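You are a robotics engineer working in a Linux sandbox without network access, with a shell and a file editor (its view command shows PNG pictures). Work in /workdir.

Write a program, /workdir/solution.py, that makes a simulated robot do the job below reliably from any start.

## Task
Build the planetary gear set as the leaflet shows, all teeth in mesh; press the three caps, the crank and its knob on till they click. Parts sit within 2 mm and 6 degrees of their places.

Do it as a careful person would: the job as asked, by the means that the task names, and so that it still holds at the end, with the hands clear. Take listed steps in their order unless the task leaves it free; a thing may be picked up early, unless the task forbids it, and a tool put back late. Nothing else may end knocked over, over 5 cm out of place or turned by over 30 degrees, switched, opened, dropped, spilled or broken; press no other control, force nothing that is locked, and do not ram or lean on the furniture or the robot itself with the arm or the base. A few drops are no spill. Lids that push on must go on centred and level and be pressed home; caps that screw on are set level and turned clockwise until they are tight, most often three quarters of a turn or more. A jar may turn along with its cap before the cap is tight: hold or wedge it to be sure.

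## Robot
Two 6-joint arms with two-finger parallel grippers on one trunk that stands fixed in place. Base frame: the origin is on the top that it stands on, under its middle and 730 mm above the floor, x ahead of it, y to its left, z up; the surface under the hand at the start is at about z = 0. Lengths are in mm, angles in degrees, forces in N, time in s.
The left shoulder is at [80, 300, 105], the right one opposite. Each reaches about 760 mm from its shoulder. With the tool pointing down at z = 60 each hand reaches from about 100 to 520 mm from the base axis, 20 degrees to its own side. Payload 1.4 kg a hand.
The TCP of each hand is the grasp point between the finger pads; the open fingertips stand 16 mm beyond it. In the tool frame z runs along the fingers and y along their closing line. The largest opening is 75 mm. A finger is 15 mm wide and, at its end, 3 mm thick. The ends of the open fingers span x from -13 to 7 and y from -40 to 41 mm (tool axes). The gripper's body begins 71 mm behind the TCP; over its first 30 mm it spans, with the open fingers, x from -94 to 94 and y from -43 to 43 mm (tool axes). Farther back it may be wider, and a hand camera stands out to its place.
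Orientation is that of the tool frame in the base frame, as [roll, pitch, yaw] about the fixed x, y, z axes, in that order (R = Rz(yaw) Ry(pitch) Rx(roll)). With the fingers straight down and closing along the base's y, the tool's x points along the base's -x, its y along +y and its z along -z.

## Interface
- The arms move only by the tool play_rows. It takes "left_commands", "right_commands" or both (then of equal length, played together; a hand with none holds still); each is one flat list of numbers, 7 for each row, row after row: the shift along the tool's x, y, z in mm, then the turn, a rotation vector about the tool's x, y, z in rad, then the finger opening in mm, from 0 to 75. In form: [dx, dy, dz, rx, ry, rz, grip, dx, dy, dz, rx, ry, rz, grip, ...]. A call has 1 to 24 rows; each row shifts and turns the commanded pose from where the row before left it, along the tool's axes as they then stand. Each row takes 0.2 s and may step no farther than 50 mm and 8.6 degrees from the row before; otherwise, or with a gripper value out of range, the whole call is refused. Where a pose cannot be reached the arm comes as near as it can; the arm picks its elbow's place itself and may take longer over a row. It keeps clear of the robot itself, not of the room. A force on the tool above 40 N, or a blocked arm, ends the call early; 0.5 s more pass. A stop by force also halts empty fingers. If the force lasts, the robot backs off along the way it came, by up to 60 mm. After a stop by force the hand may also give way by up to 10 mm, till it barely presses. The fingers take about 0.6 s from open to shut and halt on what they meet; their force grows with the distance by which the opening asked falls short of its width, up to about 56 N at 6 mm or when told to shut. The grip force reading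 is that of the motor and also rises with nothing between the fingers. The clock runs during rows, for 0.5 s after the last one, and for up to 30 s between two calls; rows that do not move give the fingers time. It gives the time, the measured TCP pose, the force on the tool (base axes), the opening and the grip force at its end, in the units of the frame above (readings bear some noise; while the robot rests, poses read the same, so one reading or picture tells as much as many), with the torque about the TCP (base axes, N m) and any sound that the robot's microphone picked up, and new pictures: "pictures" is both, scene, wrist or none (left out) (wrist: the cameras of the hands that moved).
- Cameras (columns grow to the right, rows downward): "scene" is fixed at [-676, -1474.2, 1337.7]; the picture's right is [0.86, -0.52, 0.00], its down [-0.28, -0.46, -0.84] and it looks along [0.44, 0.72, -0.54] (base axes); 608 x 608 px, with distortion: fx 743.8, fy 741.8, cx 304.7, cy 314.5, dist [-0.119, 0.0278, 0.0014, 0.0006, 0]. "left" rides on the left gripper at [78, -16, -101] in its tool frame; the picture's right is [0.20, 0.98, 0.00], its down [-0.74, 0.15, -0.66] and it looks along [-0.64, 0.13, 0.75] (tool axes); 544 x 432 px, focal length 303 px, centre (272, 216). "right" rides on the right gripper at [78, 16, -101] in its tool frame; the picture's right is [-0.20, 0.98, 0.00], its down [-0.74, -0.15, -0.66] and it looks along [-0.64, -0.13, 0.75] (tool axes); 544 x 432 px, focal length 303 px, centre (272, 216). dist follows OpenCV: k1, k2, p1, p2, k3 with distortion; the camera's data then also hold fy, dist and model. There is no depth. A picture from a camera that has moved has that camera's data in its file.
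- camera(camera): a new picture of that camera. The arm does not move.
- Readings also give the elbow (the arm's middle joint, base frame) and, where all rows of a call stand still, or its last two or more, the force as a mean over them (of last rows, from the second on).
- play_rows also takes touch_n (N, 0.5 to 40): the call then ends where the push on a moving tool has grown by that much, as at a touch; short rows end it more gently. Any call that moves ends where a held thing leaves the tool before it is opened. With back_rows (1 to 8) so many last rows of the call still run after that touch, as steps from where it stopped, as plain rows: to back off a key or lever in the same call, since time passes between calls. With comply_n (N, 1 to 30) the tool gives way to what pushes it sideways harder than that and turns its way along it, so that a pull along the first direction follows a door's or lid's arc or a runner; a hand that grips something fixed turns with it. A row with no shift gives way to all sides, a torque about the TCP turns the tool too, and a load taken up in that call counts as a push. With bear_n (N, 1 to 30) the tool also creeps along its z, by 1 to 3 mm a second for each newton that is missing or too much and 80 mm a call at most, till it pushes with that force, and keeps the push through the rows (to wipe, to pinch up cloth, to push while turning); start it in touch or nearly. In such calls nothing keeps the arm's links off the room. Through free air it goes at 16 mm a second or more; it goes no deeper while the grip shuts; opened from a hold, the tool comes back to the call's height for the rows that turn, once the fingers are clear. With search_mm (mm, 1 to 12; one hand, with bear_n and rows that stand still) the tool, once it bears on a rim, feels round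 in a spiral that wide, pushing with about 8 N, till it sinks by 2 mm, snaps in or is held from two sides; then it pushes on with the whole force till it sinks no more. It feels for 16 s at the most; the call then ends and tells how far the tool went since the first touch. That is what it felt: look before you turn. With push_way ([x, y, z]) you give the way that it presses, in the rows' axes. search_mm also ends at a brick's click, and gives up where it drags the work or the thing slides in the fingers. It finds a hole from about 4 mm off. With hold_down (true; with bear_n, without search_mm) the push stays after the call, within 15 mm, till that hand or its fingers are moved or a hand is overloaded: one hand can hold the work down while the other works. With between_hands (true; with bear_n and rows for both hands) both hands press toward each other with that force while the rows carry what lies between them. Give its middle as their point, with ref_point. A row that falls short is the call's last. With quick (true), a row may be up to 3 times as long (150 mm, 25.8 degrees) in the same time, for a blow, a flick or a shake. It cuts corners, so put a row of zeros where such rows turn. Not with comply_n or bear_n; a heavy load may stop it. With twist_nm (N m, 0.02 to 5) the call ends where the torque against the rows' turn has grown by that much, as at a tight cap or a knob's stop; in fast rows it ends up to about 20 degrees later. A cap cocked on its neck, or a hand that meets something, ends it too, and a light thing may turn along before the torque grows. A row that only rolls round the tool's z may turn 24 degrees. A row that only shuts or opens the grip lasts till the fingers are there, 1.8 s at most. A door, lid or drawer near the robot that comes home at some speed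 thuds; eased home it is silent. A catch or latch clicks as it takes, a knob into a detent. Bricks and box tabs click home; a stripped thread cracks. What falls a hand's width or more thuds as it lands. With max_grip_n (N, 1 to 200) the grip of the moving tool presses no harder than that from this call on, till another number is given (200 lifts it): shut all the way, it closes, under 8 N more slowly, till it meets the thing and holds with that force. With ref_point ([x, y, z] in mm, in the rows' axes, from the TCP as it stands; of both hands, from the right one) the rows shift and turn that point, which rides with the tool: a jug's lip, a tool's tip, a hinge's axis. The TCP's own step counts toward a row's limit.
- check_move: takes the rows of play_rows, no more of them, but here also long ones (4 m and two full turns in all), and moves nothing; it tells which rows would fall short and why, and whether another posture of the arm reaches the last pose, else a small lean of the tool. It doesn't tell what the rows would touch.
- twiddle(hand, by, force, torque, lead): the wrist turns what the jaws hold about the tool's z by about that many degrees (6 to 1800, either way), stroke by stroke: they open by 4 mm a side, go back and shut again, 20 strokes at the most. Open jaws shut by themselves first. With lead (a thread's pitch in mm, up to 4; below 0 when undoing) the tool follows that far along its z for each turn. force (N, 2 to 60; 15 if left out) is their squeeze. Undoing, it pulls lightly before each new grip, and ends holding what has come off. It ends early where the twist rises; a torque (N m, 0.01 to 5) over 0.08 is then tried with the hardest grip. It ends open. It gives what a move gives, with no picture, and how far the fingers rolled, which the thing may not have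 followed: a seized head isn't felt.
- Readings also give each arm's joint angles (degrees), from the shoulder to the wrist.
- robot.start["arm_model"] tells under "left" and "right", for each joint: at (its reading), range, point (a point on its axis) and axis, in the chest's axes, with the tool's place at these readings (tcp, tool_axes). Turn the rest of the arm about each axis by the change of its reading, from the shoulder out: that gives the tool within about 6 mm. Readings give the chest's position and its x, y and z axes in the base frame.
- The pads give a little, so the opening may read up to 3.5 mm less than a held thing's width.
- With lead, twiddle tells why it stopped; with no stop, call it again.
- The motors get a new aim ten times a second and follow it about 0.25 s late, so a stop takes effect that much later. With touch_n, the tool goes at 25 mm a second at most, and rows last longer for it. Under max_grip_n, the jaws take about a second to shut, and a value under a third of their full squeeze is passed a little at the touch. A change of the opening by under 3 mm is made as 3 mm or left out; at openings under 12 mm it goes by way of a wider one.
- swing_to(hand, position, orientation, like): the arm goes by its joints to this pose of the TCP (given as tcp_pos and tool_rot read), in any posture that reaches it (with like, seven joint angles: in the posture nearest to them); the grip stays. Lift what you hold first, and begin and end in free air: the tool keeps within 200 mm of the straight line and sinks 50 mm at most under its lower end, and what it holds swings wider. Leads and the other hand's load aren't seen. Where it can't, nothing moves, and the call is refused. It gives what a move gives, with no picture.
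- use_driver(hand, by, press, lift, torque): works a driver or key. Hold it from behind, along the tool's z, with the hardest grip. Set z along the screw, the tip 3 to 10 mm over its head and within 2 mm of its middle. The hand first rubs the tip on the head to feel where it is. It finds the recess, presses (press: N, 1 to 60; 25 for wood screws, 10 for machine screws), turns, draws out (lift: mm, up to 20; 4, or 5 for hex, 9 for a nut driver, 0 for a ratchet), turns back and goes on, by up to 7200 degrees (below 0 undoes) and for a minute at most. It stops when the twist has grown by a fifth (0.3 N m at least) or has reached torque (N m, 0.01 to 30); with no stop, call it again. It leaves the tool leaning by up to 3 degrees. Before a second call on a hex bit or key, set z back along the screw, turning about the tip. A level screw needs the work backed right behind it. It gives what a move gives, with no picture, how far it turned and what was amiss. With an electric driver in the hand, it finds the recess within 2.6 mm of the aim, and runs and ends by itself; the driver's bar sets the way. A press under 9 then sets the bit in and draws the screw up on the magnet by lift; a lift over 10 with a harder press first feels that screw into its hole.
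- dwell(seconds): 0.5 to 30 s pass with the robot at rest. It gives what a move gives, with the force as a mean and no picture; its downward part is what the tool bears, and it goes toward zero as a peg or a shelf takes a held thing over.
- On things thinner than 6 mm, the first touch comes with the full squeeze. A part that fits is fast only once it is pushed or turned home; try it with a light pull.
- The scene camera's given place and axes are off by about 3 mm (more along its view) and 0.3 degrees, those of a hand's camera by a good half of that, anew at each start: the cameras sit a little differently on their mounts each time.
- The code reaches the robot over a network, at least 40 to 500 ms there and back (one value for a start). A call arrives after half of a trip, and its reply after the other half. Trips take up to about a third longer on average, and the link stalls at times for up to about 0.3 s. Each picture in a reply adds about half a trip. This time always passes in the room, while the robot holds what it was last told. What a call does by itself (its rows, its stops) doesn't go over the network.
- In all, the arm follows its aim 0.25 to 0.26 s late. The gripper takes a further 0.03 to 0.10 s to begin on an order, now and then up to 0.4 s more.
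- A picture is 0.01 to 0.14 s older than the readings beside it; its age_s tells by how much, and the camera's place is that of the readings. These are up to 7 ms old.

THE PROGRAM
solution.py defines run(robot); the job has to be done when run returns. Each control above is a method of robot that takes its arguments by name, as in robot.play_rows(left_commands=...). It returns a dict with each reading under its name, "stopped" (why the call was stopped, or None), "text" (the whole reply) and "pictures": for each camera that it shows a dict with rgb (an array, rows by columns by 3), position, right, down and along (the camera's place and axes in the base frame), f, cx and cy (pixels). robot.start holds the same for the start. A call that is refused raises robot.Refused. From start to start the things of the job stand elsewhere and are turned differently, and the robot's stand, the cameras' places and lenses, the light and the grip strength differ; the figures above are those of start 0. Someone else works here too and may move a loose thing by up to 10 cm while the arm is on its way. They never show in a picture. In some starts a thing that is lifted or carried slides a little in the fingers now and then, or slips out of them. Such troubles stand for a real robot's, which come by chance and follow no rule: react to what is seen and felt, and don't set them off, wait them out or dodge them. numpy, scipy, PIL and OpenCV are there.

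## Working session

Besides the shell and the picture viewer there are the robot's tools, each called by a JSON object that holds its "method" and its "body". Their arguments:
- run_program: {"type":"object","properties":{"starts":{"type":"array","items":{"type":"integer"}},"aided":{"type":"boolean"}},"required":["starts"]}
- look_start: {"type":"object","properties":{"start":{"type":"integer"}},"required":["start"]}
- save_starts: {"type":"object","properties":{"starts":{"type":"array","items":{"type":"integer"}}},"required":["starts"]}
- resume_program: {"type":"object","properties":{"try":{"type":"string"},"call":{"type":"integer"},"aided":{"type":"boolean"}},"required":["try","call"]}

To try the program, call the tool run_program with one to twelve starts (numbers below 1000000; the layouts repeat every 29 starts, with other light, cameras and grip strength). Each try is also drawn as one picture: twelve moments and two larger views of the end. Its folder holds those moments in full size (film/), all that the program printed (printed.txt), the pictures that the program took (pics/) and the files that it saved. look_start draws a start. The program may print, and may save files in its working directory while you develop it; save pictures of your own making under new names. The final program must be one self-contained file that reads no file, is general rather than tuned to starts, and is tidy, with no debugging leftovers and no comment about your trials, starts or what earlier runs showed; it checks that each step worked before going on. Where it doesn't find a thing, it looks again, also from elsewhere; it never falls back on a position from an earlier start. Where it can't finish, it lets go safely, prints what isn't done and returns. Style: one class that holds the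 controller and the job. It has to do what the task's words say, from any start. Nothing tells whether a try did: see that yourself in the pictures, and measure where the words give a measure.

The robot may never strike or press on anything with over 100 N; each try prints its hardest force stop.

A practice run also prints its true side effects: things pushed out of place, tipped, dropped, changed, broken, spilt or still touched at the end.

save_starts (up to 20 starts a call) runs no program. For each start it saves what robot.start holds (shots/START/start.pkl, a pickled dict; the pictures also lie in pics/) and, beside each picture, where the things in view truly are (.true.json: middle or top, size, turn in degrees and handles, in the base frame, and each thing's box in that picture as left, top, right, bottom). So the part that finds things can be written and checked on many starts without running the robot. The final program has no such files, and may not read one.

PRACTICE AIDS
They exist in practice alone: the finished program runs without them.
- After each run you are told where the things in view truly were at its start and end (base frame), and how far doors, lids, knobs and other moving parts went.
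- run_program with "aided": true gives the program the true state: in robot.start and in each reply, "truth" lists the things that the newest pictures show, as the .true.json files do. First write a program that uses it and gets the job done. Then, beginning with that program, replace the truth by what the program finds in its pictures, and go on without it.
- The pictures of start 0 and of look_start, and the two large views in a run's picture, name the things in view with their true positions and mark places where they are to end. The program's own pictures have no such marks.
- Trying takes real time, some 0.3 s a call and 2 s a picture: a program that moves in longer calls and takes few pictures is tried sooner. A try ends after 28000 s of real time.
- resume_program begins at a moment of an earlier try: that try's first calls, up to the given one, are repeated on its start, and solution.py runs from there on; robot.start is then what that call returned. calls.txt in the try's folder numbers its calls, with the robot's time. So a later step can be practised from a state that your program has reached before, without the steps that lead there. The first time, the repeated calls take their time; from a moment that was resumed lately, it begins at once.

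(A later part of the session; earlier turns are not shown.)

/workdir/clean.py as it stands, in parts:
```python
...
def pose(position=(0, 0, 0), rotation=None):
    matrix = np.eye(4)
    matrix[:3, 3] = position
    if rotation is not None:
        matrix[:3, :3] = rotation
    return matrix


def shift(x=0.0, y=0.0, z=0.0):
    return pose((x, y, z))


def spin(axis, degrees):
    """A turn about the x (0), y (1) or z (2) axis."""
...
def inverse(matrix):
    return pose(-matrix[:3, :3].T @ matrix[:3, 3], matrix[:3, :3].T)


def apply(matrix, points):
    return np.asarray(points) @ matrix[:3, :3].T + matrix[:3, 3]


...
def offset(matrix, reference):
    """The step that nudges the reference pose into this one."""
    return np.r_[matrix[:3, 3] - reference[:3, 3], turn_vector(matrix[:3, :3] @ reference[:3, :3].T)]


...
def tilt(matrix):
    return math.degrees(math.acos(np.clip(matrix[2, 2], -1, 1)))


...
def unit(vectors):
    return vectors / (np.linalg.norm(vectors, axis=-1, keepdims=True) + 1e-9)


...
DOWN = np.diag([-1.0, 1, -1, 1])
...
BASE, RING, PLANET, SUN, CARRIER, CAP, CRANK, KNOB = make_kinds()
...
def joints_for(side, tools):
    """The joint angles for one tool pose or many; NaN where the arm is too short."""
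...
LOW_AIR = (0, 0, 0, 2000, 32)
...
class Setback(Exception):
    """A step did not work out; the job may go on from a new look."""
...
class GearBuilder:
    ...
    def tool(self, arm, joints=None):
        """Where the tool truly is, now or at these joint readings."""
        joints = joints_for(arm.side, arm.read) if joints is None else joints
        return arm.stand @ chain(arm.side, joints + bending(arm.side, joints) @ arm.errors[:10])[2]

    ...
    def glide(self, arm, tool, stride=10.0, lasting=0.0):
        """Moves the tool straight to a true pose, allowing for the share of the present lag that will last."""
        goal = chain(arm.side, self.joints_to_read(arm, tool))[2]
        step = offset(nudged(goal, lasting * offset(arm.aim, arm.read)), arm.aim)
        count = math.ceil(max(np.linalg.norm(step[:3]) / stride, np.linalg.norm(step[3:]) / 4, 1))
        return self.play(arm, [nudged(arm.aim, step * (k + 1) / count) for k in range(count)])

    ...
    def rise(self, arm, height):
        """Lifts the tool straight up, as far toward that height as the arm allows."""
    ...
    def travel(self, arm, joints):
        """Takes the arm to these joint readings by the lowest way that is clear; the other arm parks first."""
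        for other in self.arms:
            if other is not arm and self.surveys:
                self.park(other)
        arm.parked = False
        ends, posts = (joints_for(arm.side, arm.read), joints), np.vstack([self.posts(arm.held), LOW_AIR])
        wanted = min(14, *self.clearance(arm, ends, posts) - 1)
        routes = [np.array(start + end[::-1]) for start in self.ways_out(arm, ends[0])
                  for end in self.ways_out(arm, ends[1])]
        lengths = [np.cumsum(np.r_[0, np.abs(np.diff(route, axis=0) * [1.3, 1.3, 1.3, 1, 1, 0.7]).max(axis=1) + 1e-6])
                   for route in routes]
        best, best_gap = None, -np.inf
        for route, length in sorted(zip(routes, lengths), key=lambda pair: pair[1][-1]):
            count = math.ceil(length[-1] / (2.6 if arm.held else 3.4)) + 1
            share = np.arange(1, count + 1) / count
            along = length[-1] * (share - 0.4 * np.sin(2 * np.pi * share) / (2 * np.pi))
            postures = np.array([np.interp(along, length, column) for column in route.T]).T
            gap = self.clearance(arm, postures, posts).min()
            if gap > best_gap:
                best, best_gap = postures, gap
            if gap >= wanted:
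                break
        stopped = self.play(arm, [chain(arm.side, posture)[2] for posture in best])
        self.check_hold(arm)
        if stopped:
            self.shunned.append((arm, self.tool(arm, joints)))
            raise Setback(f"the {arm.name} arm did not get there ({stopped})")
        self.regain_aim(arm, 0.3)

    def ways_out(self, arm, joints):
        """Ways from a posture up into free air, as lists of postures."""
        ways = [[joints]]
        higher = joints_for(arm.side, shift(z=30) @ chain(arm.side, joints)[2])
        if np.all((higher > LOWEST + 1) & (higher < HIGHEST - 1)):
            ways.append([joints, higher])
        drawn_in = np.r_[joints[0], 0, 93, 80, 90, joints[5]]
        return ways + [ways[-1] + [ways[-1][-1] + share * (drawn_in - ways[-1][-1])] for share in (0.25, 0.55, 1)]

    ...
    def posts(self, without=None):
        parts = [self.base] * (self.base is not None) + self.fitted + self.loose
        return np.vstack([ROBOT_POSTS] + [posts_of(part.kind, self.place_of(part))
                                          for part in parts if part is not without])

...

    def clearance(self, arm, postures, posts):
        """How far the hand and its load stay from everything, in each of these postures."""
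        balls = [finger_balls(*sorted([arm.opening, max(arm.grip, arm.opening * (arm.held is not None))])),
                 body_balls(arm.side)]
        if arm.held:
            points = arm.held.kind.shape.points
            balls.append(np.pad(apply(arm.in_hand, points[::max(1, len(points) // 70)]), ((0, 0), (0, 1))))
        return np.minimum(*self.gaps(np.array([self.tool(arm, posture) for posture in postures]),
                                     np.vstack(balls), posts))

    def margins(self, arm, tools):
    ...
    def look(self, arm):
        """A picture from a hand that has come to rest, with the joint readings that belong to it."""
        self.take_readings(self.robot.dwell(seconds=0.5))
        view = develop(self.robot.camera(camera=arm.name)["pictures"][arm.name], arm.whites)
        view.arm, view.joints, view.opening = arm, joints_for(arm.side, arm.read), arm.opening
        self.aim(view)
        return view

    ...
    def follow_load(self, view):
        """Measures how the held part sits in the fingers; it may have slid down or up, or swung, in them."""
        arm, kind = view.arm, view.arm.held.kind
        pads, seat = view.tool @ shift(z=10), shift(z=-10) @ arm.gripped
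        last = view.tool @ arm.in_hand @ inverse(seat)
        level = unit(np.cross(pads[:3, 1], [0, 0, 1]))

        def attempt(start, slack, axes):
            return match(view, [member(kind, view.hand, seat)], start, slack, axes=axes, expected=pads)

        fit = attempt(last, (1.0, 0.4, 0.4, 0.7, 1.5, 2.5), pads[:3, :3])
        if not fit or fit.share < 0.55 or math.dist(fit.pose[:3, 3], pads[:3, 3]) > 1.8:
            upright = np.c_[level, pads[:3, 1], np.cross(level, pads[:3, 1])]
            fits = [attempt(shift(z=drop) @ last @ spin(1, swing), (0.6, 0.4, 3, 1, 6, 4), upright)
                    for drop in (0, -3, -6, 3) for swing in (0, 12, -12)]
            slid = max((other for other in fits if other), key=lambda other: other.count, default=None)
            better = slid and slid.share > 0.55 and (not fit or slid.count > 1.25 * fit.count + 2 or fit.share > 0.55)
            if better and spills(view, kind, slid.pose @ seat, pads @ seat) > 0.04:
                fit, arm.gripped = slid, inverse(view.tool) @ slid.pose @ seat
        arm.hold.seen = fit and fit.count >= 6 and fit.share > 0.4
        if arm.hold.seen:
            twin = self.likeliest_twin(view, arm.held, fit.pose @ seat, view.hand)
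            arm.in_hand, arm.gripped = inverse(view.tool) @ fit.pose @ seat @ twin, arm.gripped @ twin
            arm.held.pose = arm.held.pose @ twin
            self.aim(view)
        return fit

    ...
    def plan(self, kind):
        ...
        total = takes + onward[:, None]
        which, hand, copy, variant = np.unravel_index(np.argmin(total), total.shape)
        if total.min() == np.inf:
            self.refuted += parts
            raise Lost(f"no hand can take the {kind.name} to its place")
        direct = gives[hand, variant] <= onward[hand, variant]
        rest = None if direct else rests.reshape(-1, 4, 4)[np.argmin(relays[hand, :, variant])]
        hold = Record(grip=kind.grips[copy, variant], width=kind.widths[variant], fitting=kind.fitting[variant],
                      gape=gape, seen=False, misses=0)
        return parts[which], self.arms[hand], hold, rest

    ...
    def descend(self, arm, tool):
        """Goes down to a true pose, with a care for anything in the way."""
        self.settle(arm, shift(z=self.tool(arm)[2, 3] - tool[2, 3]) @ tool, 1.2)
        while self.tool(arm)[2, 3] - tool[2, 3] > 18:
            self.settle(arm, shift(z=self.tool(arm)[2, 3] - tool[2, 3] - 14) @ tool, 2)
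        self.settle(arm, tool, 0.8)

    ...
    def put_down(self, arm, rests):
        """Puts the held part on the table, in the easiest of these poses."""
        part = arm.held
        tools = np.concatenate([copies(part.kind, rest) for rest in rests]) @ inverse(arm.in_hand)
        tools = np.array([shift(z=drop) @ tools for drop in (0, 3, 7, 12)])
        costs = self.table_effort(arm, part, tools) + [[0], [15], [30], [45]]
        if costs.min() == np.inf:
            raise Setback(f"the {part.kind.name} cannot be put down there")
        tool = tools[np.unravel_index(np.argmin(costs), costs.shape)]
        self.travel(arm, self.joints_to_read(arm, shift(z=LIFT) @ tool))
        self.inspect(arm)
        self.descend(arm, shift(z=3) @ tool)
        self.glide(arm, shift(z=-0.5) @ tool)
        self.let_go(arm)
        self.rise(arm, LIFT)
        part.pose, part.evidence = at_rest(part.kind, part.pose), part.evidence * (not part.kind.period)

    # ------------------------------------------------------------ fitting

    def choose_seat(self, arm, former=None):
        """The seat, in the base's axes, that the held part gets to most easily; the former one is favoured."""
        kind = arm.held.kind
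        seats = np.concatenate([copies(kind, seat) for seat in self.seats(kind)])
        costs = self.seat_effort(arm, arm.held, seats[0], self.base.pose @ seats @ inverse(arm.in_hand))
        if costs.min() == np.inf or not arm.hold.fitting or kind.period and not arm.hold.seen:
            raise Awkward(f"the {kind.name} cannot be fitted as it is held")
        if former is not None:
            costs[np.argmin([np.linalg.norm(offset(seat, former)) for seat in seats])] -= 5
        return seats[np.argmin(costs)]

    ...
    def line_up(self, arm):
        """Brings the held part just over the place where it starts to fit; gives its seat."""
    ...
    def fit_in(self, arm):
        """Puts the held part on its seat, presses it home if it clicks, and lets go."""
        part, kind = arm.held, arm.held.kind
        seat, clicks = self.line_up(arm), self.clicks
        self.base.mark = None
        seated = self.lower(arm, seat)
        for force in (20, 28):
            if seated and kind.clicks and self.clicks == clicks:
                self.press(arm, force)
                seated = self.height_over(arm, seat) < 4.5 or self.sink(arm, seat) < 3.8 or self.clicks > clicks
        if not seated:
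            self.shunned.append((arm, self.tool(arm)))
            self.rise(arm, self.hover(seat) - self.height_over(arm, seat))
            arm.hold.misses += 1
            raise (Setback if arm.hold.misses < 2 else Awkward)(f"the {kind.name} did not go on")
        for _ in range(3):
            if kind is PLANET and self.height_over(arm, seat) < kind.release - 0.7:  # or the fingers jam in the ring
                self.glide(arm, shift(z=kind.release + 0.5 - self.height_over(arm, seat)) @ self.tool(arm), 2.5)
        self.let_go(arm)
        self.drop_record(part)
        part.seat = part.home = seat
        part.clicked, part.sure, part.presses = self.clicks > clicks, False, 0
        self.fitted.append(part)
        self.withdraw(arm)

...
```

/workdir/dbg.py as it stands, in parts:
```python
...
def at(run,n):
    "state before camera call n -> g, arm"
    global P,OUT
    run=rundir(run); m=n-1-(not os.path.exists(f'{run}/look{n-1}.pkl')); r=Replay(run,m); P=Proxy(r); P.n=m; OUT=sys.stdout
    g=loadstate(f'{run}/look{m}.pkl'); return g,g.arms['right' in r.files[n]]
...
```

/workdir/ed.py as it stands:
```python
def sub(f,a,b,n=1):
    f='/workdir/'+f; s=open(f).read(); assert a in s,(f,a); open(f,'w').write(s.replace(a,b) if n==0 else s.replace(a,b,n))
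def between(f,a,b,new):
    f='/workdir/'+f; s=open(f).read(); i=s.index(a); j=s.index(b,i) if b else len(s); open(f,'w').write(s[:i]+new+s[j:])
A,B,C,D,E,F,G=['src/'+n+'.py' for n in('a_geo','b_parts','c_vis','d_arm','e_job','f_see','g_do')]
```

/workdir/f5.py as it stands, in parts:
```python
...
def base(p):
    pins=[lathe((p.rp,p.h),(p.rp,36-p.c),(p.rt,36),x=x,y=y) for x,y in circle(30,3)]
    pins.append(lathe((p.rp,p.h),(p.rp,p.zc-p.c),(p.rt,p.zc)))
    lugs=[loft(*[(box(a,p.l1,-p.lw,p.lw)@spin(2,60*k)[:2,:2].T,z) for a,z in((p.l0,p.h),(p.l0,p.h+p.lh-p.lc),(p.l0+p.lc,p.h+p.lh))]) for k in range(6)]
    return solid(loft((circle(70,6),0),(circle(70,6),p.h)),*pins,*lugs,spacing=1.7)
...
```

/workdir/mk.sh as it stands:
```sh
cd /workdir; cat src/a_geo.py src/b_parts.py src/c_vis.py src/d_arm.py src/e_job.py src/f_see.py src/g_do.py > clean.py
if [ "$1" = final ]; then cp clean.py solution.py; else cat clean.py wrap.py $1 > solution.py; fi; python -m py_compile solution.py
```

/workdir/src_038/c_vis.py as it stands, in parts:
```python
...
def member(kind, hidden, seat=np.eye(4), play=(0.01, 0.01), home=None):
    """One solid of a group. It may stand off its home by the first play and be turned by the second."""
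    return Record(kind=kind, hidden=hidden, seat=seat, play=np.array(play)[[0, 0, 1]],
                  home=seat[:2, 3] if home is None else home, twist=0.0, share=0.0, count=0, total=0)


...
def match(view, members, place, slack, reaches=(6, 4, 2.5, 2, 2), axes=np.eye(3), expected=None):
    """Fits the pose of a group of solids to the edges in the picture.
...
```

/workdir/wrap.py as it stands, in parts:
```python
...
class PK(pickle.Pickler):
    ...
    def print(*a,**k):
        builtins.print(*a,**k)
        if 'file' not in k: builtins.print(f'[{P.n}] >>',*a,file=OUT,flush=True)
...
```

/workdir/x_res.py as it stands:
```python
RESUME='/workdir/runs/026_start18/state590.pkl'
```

```bash
cd /workdir && cat > z1.py <<'E'
from dbg import *
np.set_printoptions(precision=1,suppress=True,floatmode='fixed')
import dbg
for n in (307,311,322,333,354,364,374,385,413):
    g,arm=at('41.89',n)
    t=g.tool(arm); L=t@arm.in_hand
    print(n,'tool',t[:3,3],'tilt',round(tilt(t@DOWN),1),'load',L[:3,3],round(tilt(L),1),'lowest',apply(L,CARRIER.shape.points)[:,2].min().round(1),'base',g.base.pose[:3,3],'open',arm.opening, 'gripped',offset(arm.in_hand,inverse(arm.hold.grip)))
E
python z1.py; grep -n "carrier\|base\|ring" runs/041*/89*/printed.txt | head -5; ls runs | tail -3; ls runs/$(ls runs | tail -1) | head
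```

```text
307 tool [126.2  56.1  59.5] tilt 0.6 load [121.4  83.8  42.8] 0.7 lowest 42.3 base [344.7  16.4   0.6] open 15.2 gripped [-0.1  0.0 -0.2 -0.0  0.1 -0.0]
311 tool [263.1 -96.7  70.9] tilt 13.4 load [ 240.0 -118.8   44.5] 0.1 lowest 44.5 base [345.3  16.8   0.1] open 15.2 gripped [ -3.1  -0.1  15.8  -0.4 -13.5  -1.7]
322 tool [ 207.5 -127.0   71.3] tilt 13.2 load [ 238.3 -119.1   44.8] 0.3 lowest 44.7 base [345.3  16.8   0.1] open 15.2 gripped [ -3.1  -0.0  15.9  -0.5 -13.5  -1.7]
333 tool [270.9 143.5  68.8] tilt 13.9 load [280.4 175.3  42.4] 0.5 lowest 42.0 base [345.3  16.8   0.1] open 15.2 gripped [ -2.1   0.2  16.4  -0.5 -14.3  -1.0]
354 tool [309.9 187.0  63.5] tilt 15.1 load [277.1 178.4  38.3] 1.6 lowest 37.3 base [345.3  16.8   0.1] open 15.2 gripped [ -1.8   0.4  15.9  -0.2 -13.6  -0.2]
364 tool [302.8 156.4  62.0] tilt 12.4 load [278.1 180.2  41.8] 1.1 lowest 41.1 base [345.3  16.8   0.1] open 15.2 gripped [  1.2   0.4   9.8  -0.5 -12.3   0.3]
374 tool [288.0 213.5  62.4] tilt 12.9 load [278.8 180.3  42.5] 0.7 lowest 42.1 base [345.3  16.8   0.1] open 15.2 gripped [  1.1   0.4   9.9  -0.9 -12.7   0.2]
385 tool [289.8 206.5  64.5] tilt 11.6 load [280.7 239.3  44.4] 0.4 lowest 44.1 base [345.3  16.8   0.1] open 15.2 gripped [  1.3   0.4   9.3  -0.8 -12.0   0.2]
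413 tool [306.4 261.8  60.5] tilt 12.2 load [282.3 237.3  40.8] 0.9 lowest 40.4 base [345.3  16.8   0.1] open 15.2 gripped [  1.4   0.3   9.3  -0.9 -11.8   0.1]
041_start89
041_start90
041_start91
calls.txt
dev.txt
film
film.png
log.pkl
look1.pkl
look10.pkl
look102.pkl
look107.pkl
look111.pklgrep: runs/041*/89*/printed.txt: No such file or directory
```

```bash
cd /workdir && cat > z2.py <<'E'
from dbg import *
np.set_printoptions(precision=1,suppress=True,floatmode='fixed')
import dbg
run=sys.argv[1]
for n in map(int,sys.argv[2:]):
    g,arm=at(run,n); dbg.OUT=open('/dev/null','w')
    arm.in_hand=arm.gripped=inverse(arm.hold.grip)
    view=g.look(arm); kind=arm.held.kind
    pads, seat = view.tool @ shift(z=10), shift(z=-10) @ arm.gripped
    last = view.tool @ arm.in_hand @ inverse(seat)
    level = unit(np.cross(pads[:3, 1], [0, 0, 1]))
    upright = np.c_[level, pads[:3, 1], np.cross(level, pads[:3, 1])]
    for swing in (0,-12,-24,-36,-48,-60):
      for drop in (0,-3):
        f=match(view,[member(kind,view.hand,seat)],shift(z=drop)@last@spin(1,swing),(0.6,0.4,3,1,6,4),axes=upright,expected=pads)
        if f: print(n,swing,drop,offset(inverse(pads)@f.pose,np.eye(4)),round(f.share,2),f.count)
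E
python z2.py 41.89 307 322 364 413; sed -n 1,405p src/c_vis.py | grep -n "def " ; sed -n '/^def match(/,/^def best_match/p' src/c_vis.py
```

```text
307 0 0 [-0.5  0.0  1.9  0.2 -4.6  1.3] 0.13 31
307 0 -3 [ -0.6   0.6   9.4  -0.4 -13.7  -1.7] 0.53 145
307 -12 0 [ -0.5   0.6   9.3  -0.4 -13.3  -1.6] 0.52 141
307 -12 -3 [ -0.6   0.7   9.5  -0.4 -13.6  -1.7] 0.55 150
307 -24 0 [  1.0   0.5   8.6   0.5 -30.0  -1.0] 0.78 207
307 -24 -3 [  1.0   0.5   8.6   0.7 -30.1  -1.0] 0.82 219
307 -36 0 [  0.9   0.6   8.6   0.3 -29.3  -1.2] 0.73 196
307 -36 -3 [  1.0   0.4   8.6   0.7 -30.1  -1.0] 0.81 215
307 -48 0 [ -0.5  -0.1   0.9  -0.1 -20.8   1.8] 0.18 47
307 -48 -3 [ -0.6   0.3   5.0  -0.5 -20.6   0.3] 0.26 72
307 -60 0 [-0.7  0.1 -7.9 -0.0 -6.5 -0.8] 0.03 7
307 -60 -3 [ 0.3 -0.1  0.2 -0.0  0.1 -0.1] 0.13 29
322 0 0 [-0.4  0.1  1.4 -0.5 -1.9  3.0] 0.13 29
322 0 -3 [-0.4  0.1  1.3 -0.5 -1.8  3.0] 0.14 31
322 -12 0 [ -0.3  -0.1   5.6  -0.4 -18.0   1.7] 0.3 84
322 -12 -3 [  1.6   0.5   7.6  -0.1 -27.0  -0.1] 0.86 224
322 -24 0 [  1.6   0.5   7.7  -0.2 -27.1  -0.1] 0.86 226
322 -24 -3 [  1.6   0.5   7.7  -0.2 -27.0  -0.1] 0.88 231
322 -36 0 [  0.3   0.3   7.1   0.4 -22.5   0.8] 0.4 108
322 -36 -3 [ -0.0   0.3   7.1   0.1 -19.7   0.7] 0.36 96
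322 -48 0 [ -0.2   0.1  -3.3   1.8 -30.0  -7.0] 0.12 31
322 -48 -3 [ -0.4   0.1  -3.4   1.7 -24.9  -7.9] 0.09 22
322 -60 0 [ -1.1   0.2   4.9  -0.0 -11.9  -1.4] 0.18 45
322 -60 -3 [ -1.6   0.0   5.0  -0.2 -11.4  -0.0] 0.12 31
364 0 0 [ 0.4 -0.1  1.9  0.4 -5.6 -0.9] 0.09 22
364 0 -3 [-0.6  0.4  7.2 -0.3 -2.7  0.8] 0.2 47
364 -12 0 [ 0.1  0.0  6.9 -0.7 -5.7  2.5] 0.25 63
364 -12 -3 [  3.4   0.1   3.9  -0.7 -12.4   0.3] 0.89 236
364 -24 0 [-0.1  0.6  6.6 -0.1 -6.6 -0.0] 0.17 43
364 -24 -3 [  3.2   0.2   4.3  -0.7 -11.8   0.1] 0.85 219
364 -36 0 [-0.3  0.2  3.9 -0.3 -8.6  0.1] 0.14 34
364 -36 -3 [ -0.1   0.3   3.8  -0.3 -10.1   0.1] 0.12 30
364 -48 0 [ -0.5   0.0  -2.7   1.0 -29.6  -5.7] 0.09 23
364 -48 -3 [ -0.7   0.0  -2.0   1.3 -27.0  -6.6] 0.1 25
364 -60 0 [  0.4   0.0  -9.7   0.6 -31.8  -3.6] 0.07 18
364 -60 -3 [ -0.8  -0.3   4.7  -0.9 -10.7   4.9] 0.15 39
413 0 0 [ 2.8 -0.0  1.5 -2.1 12.7  0.1] 0.89 165
413 0 -3 [ 2.8 -0.0  1.4 -2.1 12.7  0.1] 0.89 165
413 -12 0 [ 2.8 -0.0  1.4 -2.1 12.7  0.1] 0.88 164
413 -12 -3 [ 2.8 -0.0  1.4 -2.1 12.7  0.1] 0.88 163
413 -24 0 [-0.2  0.3  0.5 -0.1  0.1 -0.2] 0.22 52
413 -24 -3 [ 2.6 -0.1  1.4 -2.0 12.2  0.2] 0.84 161
413 -36 0 [ -0.3   0.5  -3.1   0.3 -16.5  -1.9] 0.16 41
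413 -36 -3 [ -0.5   1.0  -0.9   0.3 -15.9  -2.9] 0.18 47
413 -48 0 [  0.9   0.2  -9.2  -0.1 -18.8  -0.3] 0.25 66
413 -48 -3 [  0.4   0.3  -6.8  -0.1 -18.1  -1.0] 0.19 53
413 -60 0 [  0.2   0.1  -6.6  -0.7 -30.7   1.4] 0.19 47
413 -60 -3 [  0.1   0.1  -6.6  -0.7 -30.0   1.3] 0.17 43
4:def camera_pose(picture):
9:def develop(picture, whites):
25:def backdrop(view):
37:def likeness(view, colour):
47:        def orange():
55:        def black():
66:        def yellow():
71:        def knob_green():
93:def pixels(view, points):
98:def project(view, points):
102:def ground_point(view, pixel, height):
108:def sample(image, places, outside=0.0):
115:def cover(view, shape, place):
121:    def corners(points):
131:def grown(mask, size):
135:def outline(view, shape, place, hidden):
153:def find_edges(view, colour, spots, normals, reach, hidden):
166:def refine_edges(view, spots, normals, found):
181:def member(kind, hidden, seat=np.eye(4), play=(0.01, 0.01), home=None):
187:def edge_equations(view, one, place, reach):
204:def match(view, members, place, slack, reaches=(6, 4, 2.5, 2, 2), axes=np.eye(3), expected=None):
246:def match_grid(view, yaw):
256:    def tiles(values):
288:def overlap(view, kind, place, hidden):
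296:def filled(view, kind, place):
302:def spills(view, kind, place, former):
309:def on_table(view, kind, place):
316:def shows(view, kind, place):
321:def guesses(view, kind, leans, blob):
346:def best_match(view, kind, starts, slack, reaches=(10, 6, 4, 2.5, 2, 2)):
361:def detect(view, kind, slack, fallen=False):
379:def bore_evidence(view, place, hidden):
389:def detail_evidence(view, kind, place, hidden):
398:def twin_evidence(view, kind, place, hidden):
def match(view, members, place, slack, reaches=(6, 4, 2.5, 2, 2), axes=np.eye(3), expected=None):
    """Fits the pose of a group of solids to the edges in the picture.

    slack is the spread of the pose about the expected one: three shifts and three turns, along the
    given axes. Each member has four more unknowns: its play, and a blur that widens its outline.
    The result holds the pose, the share of the outline that agrees with it, and what the picture
    alone tells of the pose: its information matrix and the pull that is left.
    """
    expected = place if expected is None else expected
    frame, size = np.kron(np.eye(2), axes), 6 + 4 * len(members)
    prior = np.diag(np.concatenate([np.zeros(6)] + [np.r_[one.play, 0.12] ** -2.0 for one in members]))
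    bound = np.pad(frame @ np.diag(1 / np.square(slack)) @ frame.T, (0, size - 6))
    for reach in reaches:
        rows = []
        for index, one in enumerate(members):
            equations = edge_equations(view, one, place, reach)
            if equations is not None:
                whole, own, found, trust = equations
                rows.append(np.c_[whole, np.pad(own, ((0, 0), (4 * index, size - 10 - 4 * index))), found, trust,
                                  trust * min(1.0, 40 / len(found)), np.full(len(found), index)])
        if not rows:
            return None
        slopes, (found, trust, worth, owner) = np.vstack(rows)[:, :size], np.vstack(rows)[:, size:].T
        strayed = np.concatenate([offset(place, expected)] + [np.r_[one.seat[:2, 3] - one.home, one.twist, 0]
                                                              for one in members])
        noise, step = max(0.3, reach / 7), np.zeros(size)
        for softness in (4, 3, 2, 1.5, 1.5):
            weights = worth / noise ** 2 / (1 + ((found - slopes @ step) / (softness * noise)) ** 2) ** 2
            normal, right = slopes.T * weights @ slopes + prior, slopes.T * weights @ found - prior @ strayed
            step = np.linalg.solve(normal + bound, right - bound @ strayed)
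        place = nudged(place, step)
        for one, (x, y, twist, _) in zip(members, step[6:].reshape(-1, 4)):
            one.seat, one.twist = shift(x, y) @ one.seat @ spin(2, twist), one.twist + twist
    agrees = (np.abs(found - slopes @ step) < 1.0) & (trust > 0.3)
    for index, one in enumerate(members):
        one.count, one.total = int(agrees[owner == index].sum()), int(np.sum(owner == index))
        one.share = one.count / max(1, one.total)
    left, carry = right - normal @ step, np.linalg.solve(normal[6:, 6:], normal[6:, :6]).T
    return Record(pose=place, share=agrees.mean(), count=int(agrees.sum()), pull=left[:6] - carry @ left[6:],
                  information=normal[:6, :6] - carry @ normal[6:, :6])


def match_grid(view, yaw):
    """Fits the pose of the mat's printed grid, which tells the camera's height and lean very closely.

    The picture is laid flat and cut into tiles; in each, the lines must have the same phase.
    """
    brightness = np.log(view.image.sum(axis=2) + 20)
    mat = np.float32((likeness(view, "mat") > 0.5) & (view.hidden < 0.5))
    place = pose(ground_point(view, view.centre - [0, 30], 0)) @ spin(2, yaw)
    cells = np.moveaxis(np.indices((360, 360, 1)), 0, -1)[:, :, 0] - [180.0, 180, 0]

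    def tiles(values):
        return values.reshape(18, 20, 18, 20, -1).mean(axis=(1, 3)).reshape(18 * 18, -1)

    for reach in (30, 90, 400):
        spots = project(view, apply(place, cells))
        mask, flat = cv2.erode(np.floor(sample(mat, spots)), np.ones((5, 5))), sample(brightness, spots)
        lines = mask * np.clip(flat - cv2.blur(flat * mask, (10, 10)) / (cv2.blur(mask, (10, 10)) + 1e-3), -0.15, 0.15)
        waves = tiles(lines[..., None] * np.exp(-2j * np.pi * cells[..., :2] / GRID_PITCH))
        tile, way = np.nonzero((tiles(mask) > 0.7) & (np.abs(waves) > 0.15 * np.sqrt(tiles(lines ** 2))))
        points, across = apply(place, tiles(cells)[tile]), place[:3, way].T
        rays = points - view.pose[:3, 3]
        across = across - np.outer(np.sum(rays * across, axis=1) / (rays @ place[:3, 2]), place[:3, 2])
        slopes = np.c_[across, np.radians(np.cross(points - place[:3, 3], across))]
        paired = (np.linalg.norm(points[:, None] - points, axis=2) < reach) & (way[:, None] == way)
        one, other = np.nonzero(np.triu(paired, 1))
        if min(np.bincount(way, minlength=2)) < 12 or len(one) < 20:
            return None
        found = np.angle(waves[tile, way][other] / waves[tile, way][one]) * GRID_PITCH / (2 * np.pi)
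        slopes, step = slopes[one] - slopes[other], np.zeros(6)
        noise = np.hypot(*np.linalg.norm(rays, axis=1)[[one, other]]) / 1200
        for softness in (20, 8, 4, 2, 2):
            weights = noise ** -2 / (1 + ((found - slopes @ step) / (softness * noise)) ** 2) ** 2
            normal = slopes.T * weights @ slopes * len(tile) / len(one) / 2
            step = np.linalg.solve(normal + np.diag([1, 1, 0.02, 0.5, 0.5, 0.05]),
                                   slopes.T * weights @ found * len(tile) / len(one) / 2)
        place = nudged(place, step)
    if np.mean(np.abs(found - slopes @ step) < 3 * noise) < 0.75:
        return None
    flat = np.diag([0, 0, 1, 1, 1, 1])
    return Record(pose=place, information=flat @ normal @ flat)


def overlap(view, kind, place, hidden):
    """How well a part's mask and its colour coincide."""
    mask = cover(view, kind.shape, place)
    coloured, free = likeness(view, kind.colour) > 0.4, hidden < 0.5
    inside, around = (mask > 0) & free, (grown(mask, 9) > 0) & free
    return (inside & coloured).sum() / max(1, (inside | around & coloured).sum())


def filled(view, kind, place):
    """How much of the room that a part would take in the picture has its colour."""
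    inside = (cover(view, kind.shape, place) > 0) & (view.hidden < 0.5)
    return likeness(view, kind.colour)[inside].sum() / max(50, inside.sum())


def spills(view, kind, place, former):
    """How much of a held part at this pose shows its colour where it was not in its former pose."""
    inside = (cover(view, kind.shape, place) > 0) & (view.hand < 0.5)
    beyond = inside & (grown(cover(view, kind.shape, former), 3) < 0.5)
    return np.sum(likeness(view, kind.colour)[beyond] > 0.4) / max(200, inside.sum())


def on_table(view, kind, place):
    """How much of what surrounds a part in the picture is green mat or bare wood."""
    mask = cover(view, kind.shape, place)
    around = (grown(mask, 19) > grown(mask, 7)) & (view.hidden < 0.5)
    return np.maximum(likeness(view, "mat"), likeness(view, "wood"))[around].sum() / max(1, around.sum())


def shows(view, kind, place):
    """How much of a part would show in the picture."""
    return np.mean(sample(view.hidden, project(view, apply(place, kind.shape.points[::5])), 1.0) < 0.5)


def guesses(view, kind, leans, blob):
    """The poses on the table, leaning by one of these angles, that explain a blob best."""
    area = blob.sum()
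    centre = np.array(cv2.mean(np.argwhere(blob)[:, None, ::-1].astype(np.float32))[:2])
    scored = []
    for lean in leans:
        rest, period = leaning(kind, lean), 360 if lean else kind.period
        middle = apply(rest, kind.middle)
        for yaw in np.arange(0, period, min(15, period / 4)) if period else [0]:
            spot = ground_point(view, centre, middle[2])
            for _ in range(2):
                place = shift(*spot[:2]) @ spin(2, yaw) @ rest
                mask = cover(view, kind.shape, place) * (view.hidden < 0.5)
                moments = cv2.moments(mask)
                if not 0.45 < area / max(1, moments["m00"]) < 1.6:
                    break
                shown = np.array([moments["m10"], moments["m01"]]) / moments["m00"]
                spot = spot + ground_point(view, centre, middle[2]) - ground_point(view, shown, middle[2])
            else:
                common = np.count_nonzero(mask & blob)
                scored.append((common / (area + moments["m00"] - common) - 0.04 * (lean != leans[0]), place))
    scored.sort(key=lambda pair: -pair[0])
    return [place for score, place in scored[:3] if score > max(0.4, scored[0][0] - 0.1)]


def best_match(view, kind, starts, slack, reaches=(10, 6, 4, 2.5, 2, 2)):
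```

```bash
cd /workdir && rm -rf src_041 && cp -r src src_041 && cat > p_a.py <<'E'
exec(open('ed.py').read())
sub(E,'''        ends, posts = (joints_for(arm.side, arm.read), joints), np.vstack([self.posts(arm.held), LOW_AIR])
        wanted = min(14, *self.clearance(arm, ends, posts) - 1)
''','''        posts = np.vstack([self.posts(arm.held), LOW_AIR])
        self.get_clear(arm, posts)
        ends = (joints_for(arm.side, arm.read), joints)
        wanted = np.minimum(self.clearances(arm, [self.tool(arm, end) for end in ends], posts).min(axis=0) - 1, 14)
''')
sub(E,'''            gap = self.clearance(arm, postures, posts).min()
            if gap > best_gap:
                best, best_gap = postures, gap
            if gap >= wanted:
                break
''','''            gap = (self.clearances(arm, [self.tool(arm, posture) for posture in postures], posts) - wanted).min()
            if gap > best_gap:
                best, best_gap = postures, gap
            if gap >= 0:
                break
''')
sub(E,'''    def ways_out(self, arm, joints):''','''    def get_clear(self, arm, posts):
        """Lifts the hand straight up if it, or its load, is still down among the things."""
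        heights = np.arange(0, 61, 10)
        gaps = self.clearances(arm, [shift(z=height) @ self.tool(arm) for height in heights], posts)[:, 0]
        if gaps[0] < min(5, gaps.max() - 2):
            self.rise(arm, heights[np.argmax(gaps >= min(8, gaps.max()))])

    def ways_out(self, arm, joints):''')
sub(E,'''    def clearance(self, arm, postures, posts):
        """How far the hand and its load stay from everything, in each of these postures."""''','''    def clearances(self, arm, tools, posts):
        """For each tool pose, how far the hand and its load stay from the posts, and from all else."""''')
sub(E,'''        return np.minimum(*self.gaps(np.array([self.tool(arm, posture) for posture in postures]),
                                     np.vstack(balls), posts))
''','''        return np.column_stack(self.gaps(np.array(tools), np.vstack(balls), posts))
''')
sub(F,'''            fits = [attempt(shift(z=drop) @ last @ spin(1, swing), (0.6, 0.4, 3, 1, 6, 4), upright)
                    for drop in (0, -3, -6, 3) for swing in (0, 12, -12)]
''','''            overhung = math.hypot(*apply(arm.gripped, kind.middle)[:2]) > 12
            fits = [attempt(shift(z=drop) @ last @ spin(1, swing), (0.6, 0.4, 3, 1, 6, 4), upright)
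                    for drop in (0, -3, -6, 3) for swing in (0, 12, -12, 24, -24, 36, -36)[:7 if overhung else 3]]
''')
E
python p_a.py; grep -n "clearance" src/*.py wrap.py; cat wrap.py | head -150
```

```text
src/e_job.py:178:        wanted = np.minimum(self.clearances(arm, [self.tool(arm, end) for end in ends], posts).min(axis=0) - 1, 14)
src/e_job.py:189:            gap = (self.clearances(arm, [self.tool(arm, posture) for posture in postures], posts) - wanted).min()
src/e_job.py:204:        gaps = self.clearances(arm, [shift(z=height) @ self.tool(arm) for height in heights], posts)[:, 0]
src/e_job.py:267:    def clearances(self, arm, tools, posts):


# ======== dev wrapper ========
import re,pickle,time,traceback,sys,os
np.set_printoptions(precision=2,suppress=True,linewidth=200)
G=GearBuilder; KINDS=BASE,RING,PLANET,SUN,CARRIER,CAP,CRANK,KNOB
class Proxy:
    def __init__(s,r): s.r=r; s.start=r.start; s.Refused=r.Refused; s.log=[{k:v for k,v in r.start.items() if k!='pictures'}]; s.n=0; s.t=0; s.verbose=1
    def __getattr__(s,name):
        def f(**k):
            rep=getattr(s.r,name)(**k); s.n+=1; s.t=rep.get('clock',s.t)
            s.log.append(dict({a:b for a,b in rep.items() if a!='pictures'},_name=name,_args=k,_cam={a:b for p in rep.get('pictures',{}).values() for a,b in p.items() if a!='rgb'}))
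            if name=='play_rows':
                h='left' if 'left_commands' in k else 'right'
                extra=[l for l in rep['text'].split('\n') if ':' not in l or not l.startswith(('left','right','chest','clock'))]
                extra=[l for l in extra if l.strip() and not l.startswith('stops so far')]
                if 'bear_n' in k or extra or rep['stopped']:
                    say('     ',[a for a in k if 'comm' not in a],len(k[h+'_commands'])//7,'z',rep[h+'_tcp_pos'][2],'F',rep[h+'_wrist_force'],'o',rep[h+'_opening'],rep['stopped'] or '',' | '.join(extra)[:330])
            return rep
        return f
P=None; OUT=None
def say(*a): print(f'[{P.n} {P.t:.0f}]',*a,file=OUT,flush=True)
def fp(m): return f'({m[0,3]:.1f},{m[1,3]:.1f},{m[2,3]:.1f} h{heading(m):.1f} t{tilt(m):.1f})'
def ft(m): return f'({m[0,3]:.0f},{m[1,3]:.0f},{m[2,3]:.0f} yaw{heading(m@DOWN):.0f} pitch{math.degrees(math.asin(-m[2,0])):.0f})'
def hook(name,before=None,after=None):
    f=getattr(G,name)
    def g(self,*a,**k):
        if before: before(self,*a,**k)
        r=f(self,*a,**k)
        if after: after(self,r,*a,**k)
        return r
    setattr(G,name,g)
def a_survey(s,r):
    say('SURVEY',s.surveys,'sightings',len(s.sightings),'cpu',round(time.process_time()))
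    for p in [s.base]*(s.base is not None)+s.loose: say('   ',p.kind.name,fp(p.pose),round(p.score,2),p.evidence if len(p.kind.twins)>1 else '')
    for a in s.arms: say('   ',a.name,a.errors,a.mount[:3,3])
hook('survey',after=a_survey)
hook('sight_mat',after=lambda s,r,v: s.surveys and s.base and say('  mat',r and np.r_[r.pose[2,3],turn_vector(r.pose@inverse(s.mat.pose))]))
hook('plan',after=lambda s,r,k: say('PLAN',k.name,fp(r[0].pose),r[1].name,ft(r[0].pose@r[2].grip),'RELAY'*int(not r[2].fitting)+('TIGHT%.0f'%r[2].gape)*(r[2].gape<GAPE),'rest',None if r[3] is None else fp(r[3]),'cpu',round(time.process_time())))
hook('find',after=lambda s,r,v,p: say('  find',fp(p.pose),r,'' if among(p,v.seen) else 'UNSEEN',p.evidence if len(p.kind.twins)>1 else ''))
hook('approach',after=lambda s,r,a,p,g: say('  find*',fp(p.pose),r,p.evidence if len(p.kind.twins)>1 else ''))
def b_load(s,v): s._ih=v.arm.in_hand; s._gr=v.arm.gripped
hook('follow_load',b_load,lambda s,r,v: say('  load',offset(v.arm.in_hand@inverse(s._ih)@shift(z=10),shift(z=10)),r and f'{r.share:.2f}/{r.count}','SLID' if np.abs(v.arm.gripped-s._gr).max()>1e-6 else '',v.arm.held.evidence if len(v.arm.held.kind.twins)>1 else ''))
hook('follow_set',after=lambda s,r,v,sl: (sl is FINE or not r) and s.base and math.dist(v.tool[:2,3],s.base.pose[:2,3])<90 and say('  set',fp(s.base.pose),r and ' '.join(f'{o.share:.2f}/{o.count}' for o in r.group),[round(heading(p.seat),1) for p in s.fitted if p.kind.period],s.base.evidence if len(s.fitted)<2 else ''))
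hook('line_up',after=lambda s,r,a: say('  lined',fp(r),ft(s.tool(a)),offset(s.tool(a)@a.in_hand,s.base.pose@r)))
hook('sink',after=lambda s,r,a,seat: say('  lowered %.1f'%r,offset(s.tool(a)@a.in_hand,s.base.pose@seat)))
hook('rise_over_seat',after=lambda s,r,v,p: say('SEAT',p.kind.name,r and round(r,1),p.clicked))
hook('press',lambda s,a,f: setattr(s,'_z',(a.read,s.clicks)),lambda s,r,a,f: say('  press',f,'F',P.log[-3].get(a.name+'_mean force'),'peak',(np.array(P.log[-3][a.name+'_tcp_pos'])-s._z[0][:3,3]).round(1),'after',offset(a.read,s._z[0]).round(1),'SNAP'*(s.clicks>s._z[1])))
hook('wiggle',lambda s,a,ax,an: say('  wiggle',an))
hook('confirm',after=lambda s,r,p: say('CONFIRM',p.kind.name,fp(p.pose),round(p.score,2),any(p is q for q in s.loose)))
hook('oversee',after=lambda s,r,a,p: say('OVERSEE',r.name,ft(s.tool(r))))
hook('turn_train',after=lambda s,r,a: say('  train %.1f -> error %.1f'%(a,s.crank_error())))
hook('press_on',lambda s,p,h: say('PRESS_ON',p.kind.name,h))
ROOMS={}
class PK(pickle.Pickler):
    def persistent_id(s,o):
        for i,k in enumerate(KINDS):
            if o is k: return i
        if o is P: return -1
        if isinstance(o,np.ndarray) and o.shape==GRID_SIZE:
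            if id(o) not in ROOMS: ROOMS[id(o)]=(f'room{len(ROOMS)}.npy',o); np.save(ROOMS[id(o)][0],o.astype('f2'))
            return ROOMS[id(o)][0]
def loadstate(f):
    class UP(pickle.Unpickler):
        def persistent_load(s,i): return np.load(os.path.dirname(f)+'/'+i).astype(float) if isinstance(i,str) else P if i<0 else KINDS[i]
    g=G.__new__(G); g.trued=False; g.upset=set(); g.refuted=[]; g.__dict__.update(UP(open(f,'rb')).load()); [a.__dict__.setdefault('whites',[]) for a in g.arms]; [a.__dict__.setdefault('hold',Record(width=getattr(a,'width',0),fitting=True,seen=True,misses=0)) for a in g.arms]; [setattr(p,'evidence',np.zeros(2)) for p in g.loose+g.fitted if p.kind is CAP and len(p.evidence)<2]; return g
def ckpt(s,tag):
    d=dict(s.__dict__); d['reply']={k:v for k,v in d['reply'].items() if k!='pictures'}
    if type(P.r).__name__!='Replay': PK(open(f'{tag}{P.n}.pkl','wb')).dump(d)
hook('next_step',lambda s:ckpt(s,'state')); hook('look',lambda s,a:ckpt(s,'look'))
RESUME=None
def real_run(robot):
    if RESUME:
        g=loadstate(RESUME); P.n=int(re.findall(r'\d+',RESUME)[-1]); P.log=P.log*(P.n+1)
    else: g=G(robot)
    main(g)
hook('turn_crank',lambda s: say('TURN %.1f'%s.crank_error()),lambda s,r: say('  turned %.1f'%s.crank_error()))
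def main(g): g.build(); g.finish()
def run(robot):
    global P,OUT,print
    P=Proxy(robot); OUT=open('dev.txt','w'); import builtins
    def print(*a,**k):
        builtins.print(*a,**k)
        if 'file' not in k: builtins.print(f'[{P.n}] >>',*a,file=OUT,flush=True)
    try: real_run(P)
    except Exception: print('CRASH',traceback.format_exc()[-90:]); builtins.print(traceback.format_exc(),file=OUT)
    finally:
        import resource; say('END cpu',round(time.process_time()),'rss',resource.getrusage(0).ru_maxrss//1024)
        if type(robot).__name__!='Replay': pickle.dump(P.log,open('log.pkl','wb'))
```

```bash
cd /workdir && cat > p_b.py <<'E'
exec(open('ed.py').read())
sub(G,'''        self.descend(arm, shift(z=3) @ tool)
        self.glide(arm, shift(z=-0.5) @ tool)
''','''        try:
            self.descend(arm, shift(z=3) @ tool)
        except Setback:
            if not arm.held or arm.hold.tries < 2:
                raise
            tool = shift(z=-9) @ self.tool(arm)  # the part hangs lower than it seems to, and has touched down
        self.glide(arm, shift(z=-0.5) @ tool)
''')
sub(G,'gape=gape, seen=False, misses=0)','gape=gape, seen=False, tries=0)')
sub(G,'''        if costs.min() == np.inf or not arm.hold.fitting or kind.period and not arm.hold.seen:
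''','''        if costs.min() == np.inf or not arm.hold.fitting or arm.hold.tries > 3 or kind.period and not arm.hold.seen:
''')
sub(G,'''        part, kind = arm.held, arm.held.kind
        seat, clicks = self.line_up(arm), self.clicks
''','''        part, kind = arm.held, arm.held.kind
        arm.hold.tries += 1
        seat, clicks = self.line_up(arm), self.clicks
''')
sub(G,'''            arm.hold.misses += 1
            raise (Setback if arm.hold.misses < 2 else Awkward)(f"the {kind.name} did not go on")
''','''            arm.hold.tries += 1
            raise Setback(f"the {kind.name} did not go on")
''')
E
python p_b.py; sed -i 's/seen=True,misses=0)) for a in g.arms\];/seen=True,misses=0)) for a in g.arms]; [a.hold.__dict__.setdefault("tries",0) for a in g.arms];/' wrap.py; sh mk.sh; cat rs.sh; ls runs/041_start89 | grep state | tr '\n' ' '
```

```text
# rs.sh RUN.START N [extra]: build to resume from state N
d=$(ls -d /workdir/runs/$(printf %03d ${1%.*})_start${1#*.}); f=$d/state$2.pkl; ls $f || ls $d | grep state | tr '\n' ' '
echo "RESUME='$f'" > x_res.py; [ -n "$3" ] && cat $3 >> x_res.py; sh mk.sh x_res.py
state115.pkl state139.pkl state141.pkl state158.pkl state187.pkl state189.pkl state211.pkl state236.pkl state238.pkl state259.pkl state289.pkl state291.pkl state307.pkl state317.pkl state330.pkl state351.pkl state361.pkl state370.pkl state381.pkl state410.pkl state419.pkl state428.pkl state439.pkl state448.pkl state458.pkl state470.pkl state489.pkl state499.pkl state517.pkl state58.pkl state77.pkl state91.pkl state93.pkl 
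```

```bash
cd /workdir && sh rs.sh 41.89 291
```

```text
/workdir/runs/041_start89/state291.pkl
```

{"method": "resume_program", "body": {"try": "041_start89", "call": 291}}

```text
start 89: the program ran to its end; ended at 1155 s after 570 calls; force stops 0; side effects: none; picture: runs/042_start89/film.png
truly, at the start (base frame, mm): gear base middle [347.0, 20.0, 18.0], turned -78.0 degrees; ring gear middle [286.0, 312.0, 6.0], turned 173.0 degrees; planet gear middle [242.0, -140.0, 6.0], turned 16.0 degrees; planet gear middle [198.0, -224.0, 6.0], turned 141.0 degrees; planet gear middle [466.0, -20.0, 6.0], turned 94.0 degrees; sun gear middle [217.0, -26.0, 21.0], turned -22.0 degrees; planet carrier middle [128.0, 89.0, 4.0], turned -49.0 degrees; pin cap middle [392.0, 188.0, 6.0], turned -83.0 degrees; pin cap middle [374.0, -168.0, 6.0], turned -97.0 degrees; pin cap middle [447.0, -265.0, 6.0], turned 141.0 degrees; crank arm middle [217.0, 76.0, 9.0], turned 88.0 degrees; crank knob middle [373.0, -257.0, 7.0], turned -93.0 degrees; square stem middle [435.0, -330.0, 60.0], turned -90.0 degrees; vise head middle [340.0, -305.0, 23.0], turned -98.0 degrees; brass sleeve middle [350.0, -375.0, 18.0], turned -82.0 degrees; rotary crank middle [267.0, -319.0, 12.0], turned -80.0 degrees
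truly, at the end (base frame, mm): gear base middle [346.0, 21.0, 18.0], turned -79.0 degrees; ring gear middle [346.0, 21.0, 15.0], turned -8.0 degrees; planet gear middle [326.0, 43.0, 15.0], turned -93.0 degrees; planet gear middle [375.0, 27.0, 15.0], turned 30.0 degrees; planet gear middle [336.0, -8.0, 15.0], turned 0.0 degrees; sun gear middle [345.0, 21.0, 30.0], turned -139.0 degrees; planet carrier middle [343.0, 14.0, 25.0], turned 160.0 degrees; pin cap middle [336.0, -8.0, 36.0], turned 140.0 degrees; pin cap middle [375.0, 26.0, 36.0], turned -156.0 degrees; pin cap middle [326.0, 43.0, 36.0], turned 100.0 degrees; crank arm middle [359.0, 32.0, 52.0], turned 41.0 degrees; crank knob middle [374.0, 45.0, 63.0], turned 125.0 degrees; knurled nut middle [270.0, -400.0, 7.0], turned 90.0 degrees; jaw shaft middle [255.0, -530.0, 24.0], turned 90.0 degrees; brass sleeve middle [350.0, -375.0, 18.0], turned -82.0 degrees; rotary crank middle [267.0, -319.0, 12.0], turned -80.0 degrees
Setback: the planet carrier cannot be fitted as it is held.
Setback: something is in the way of the right hand.
Setback: the crank knob did not go on.
Setback: the crank knob cannot be fitted as it is held.
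The gear set is built.
```

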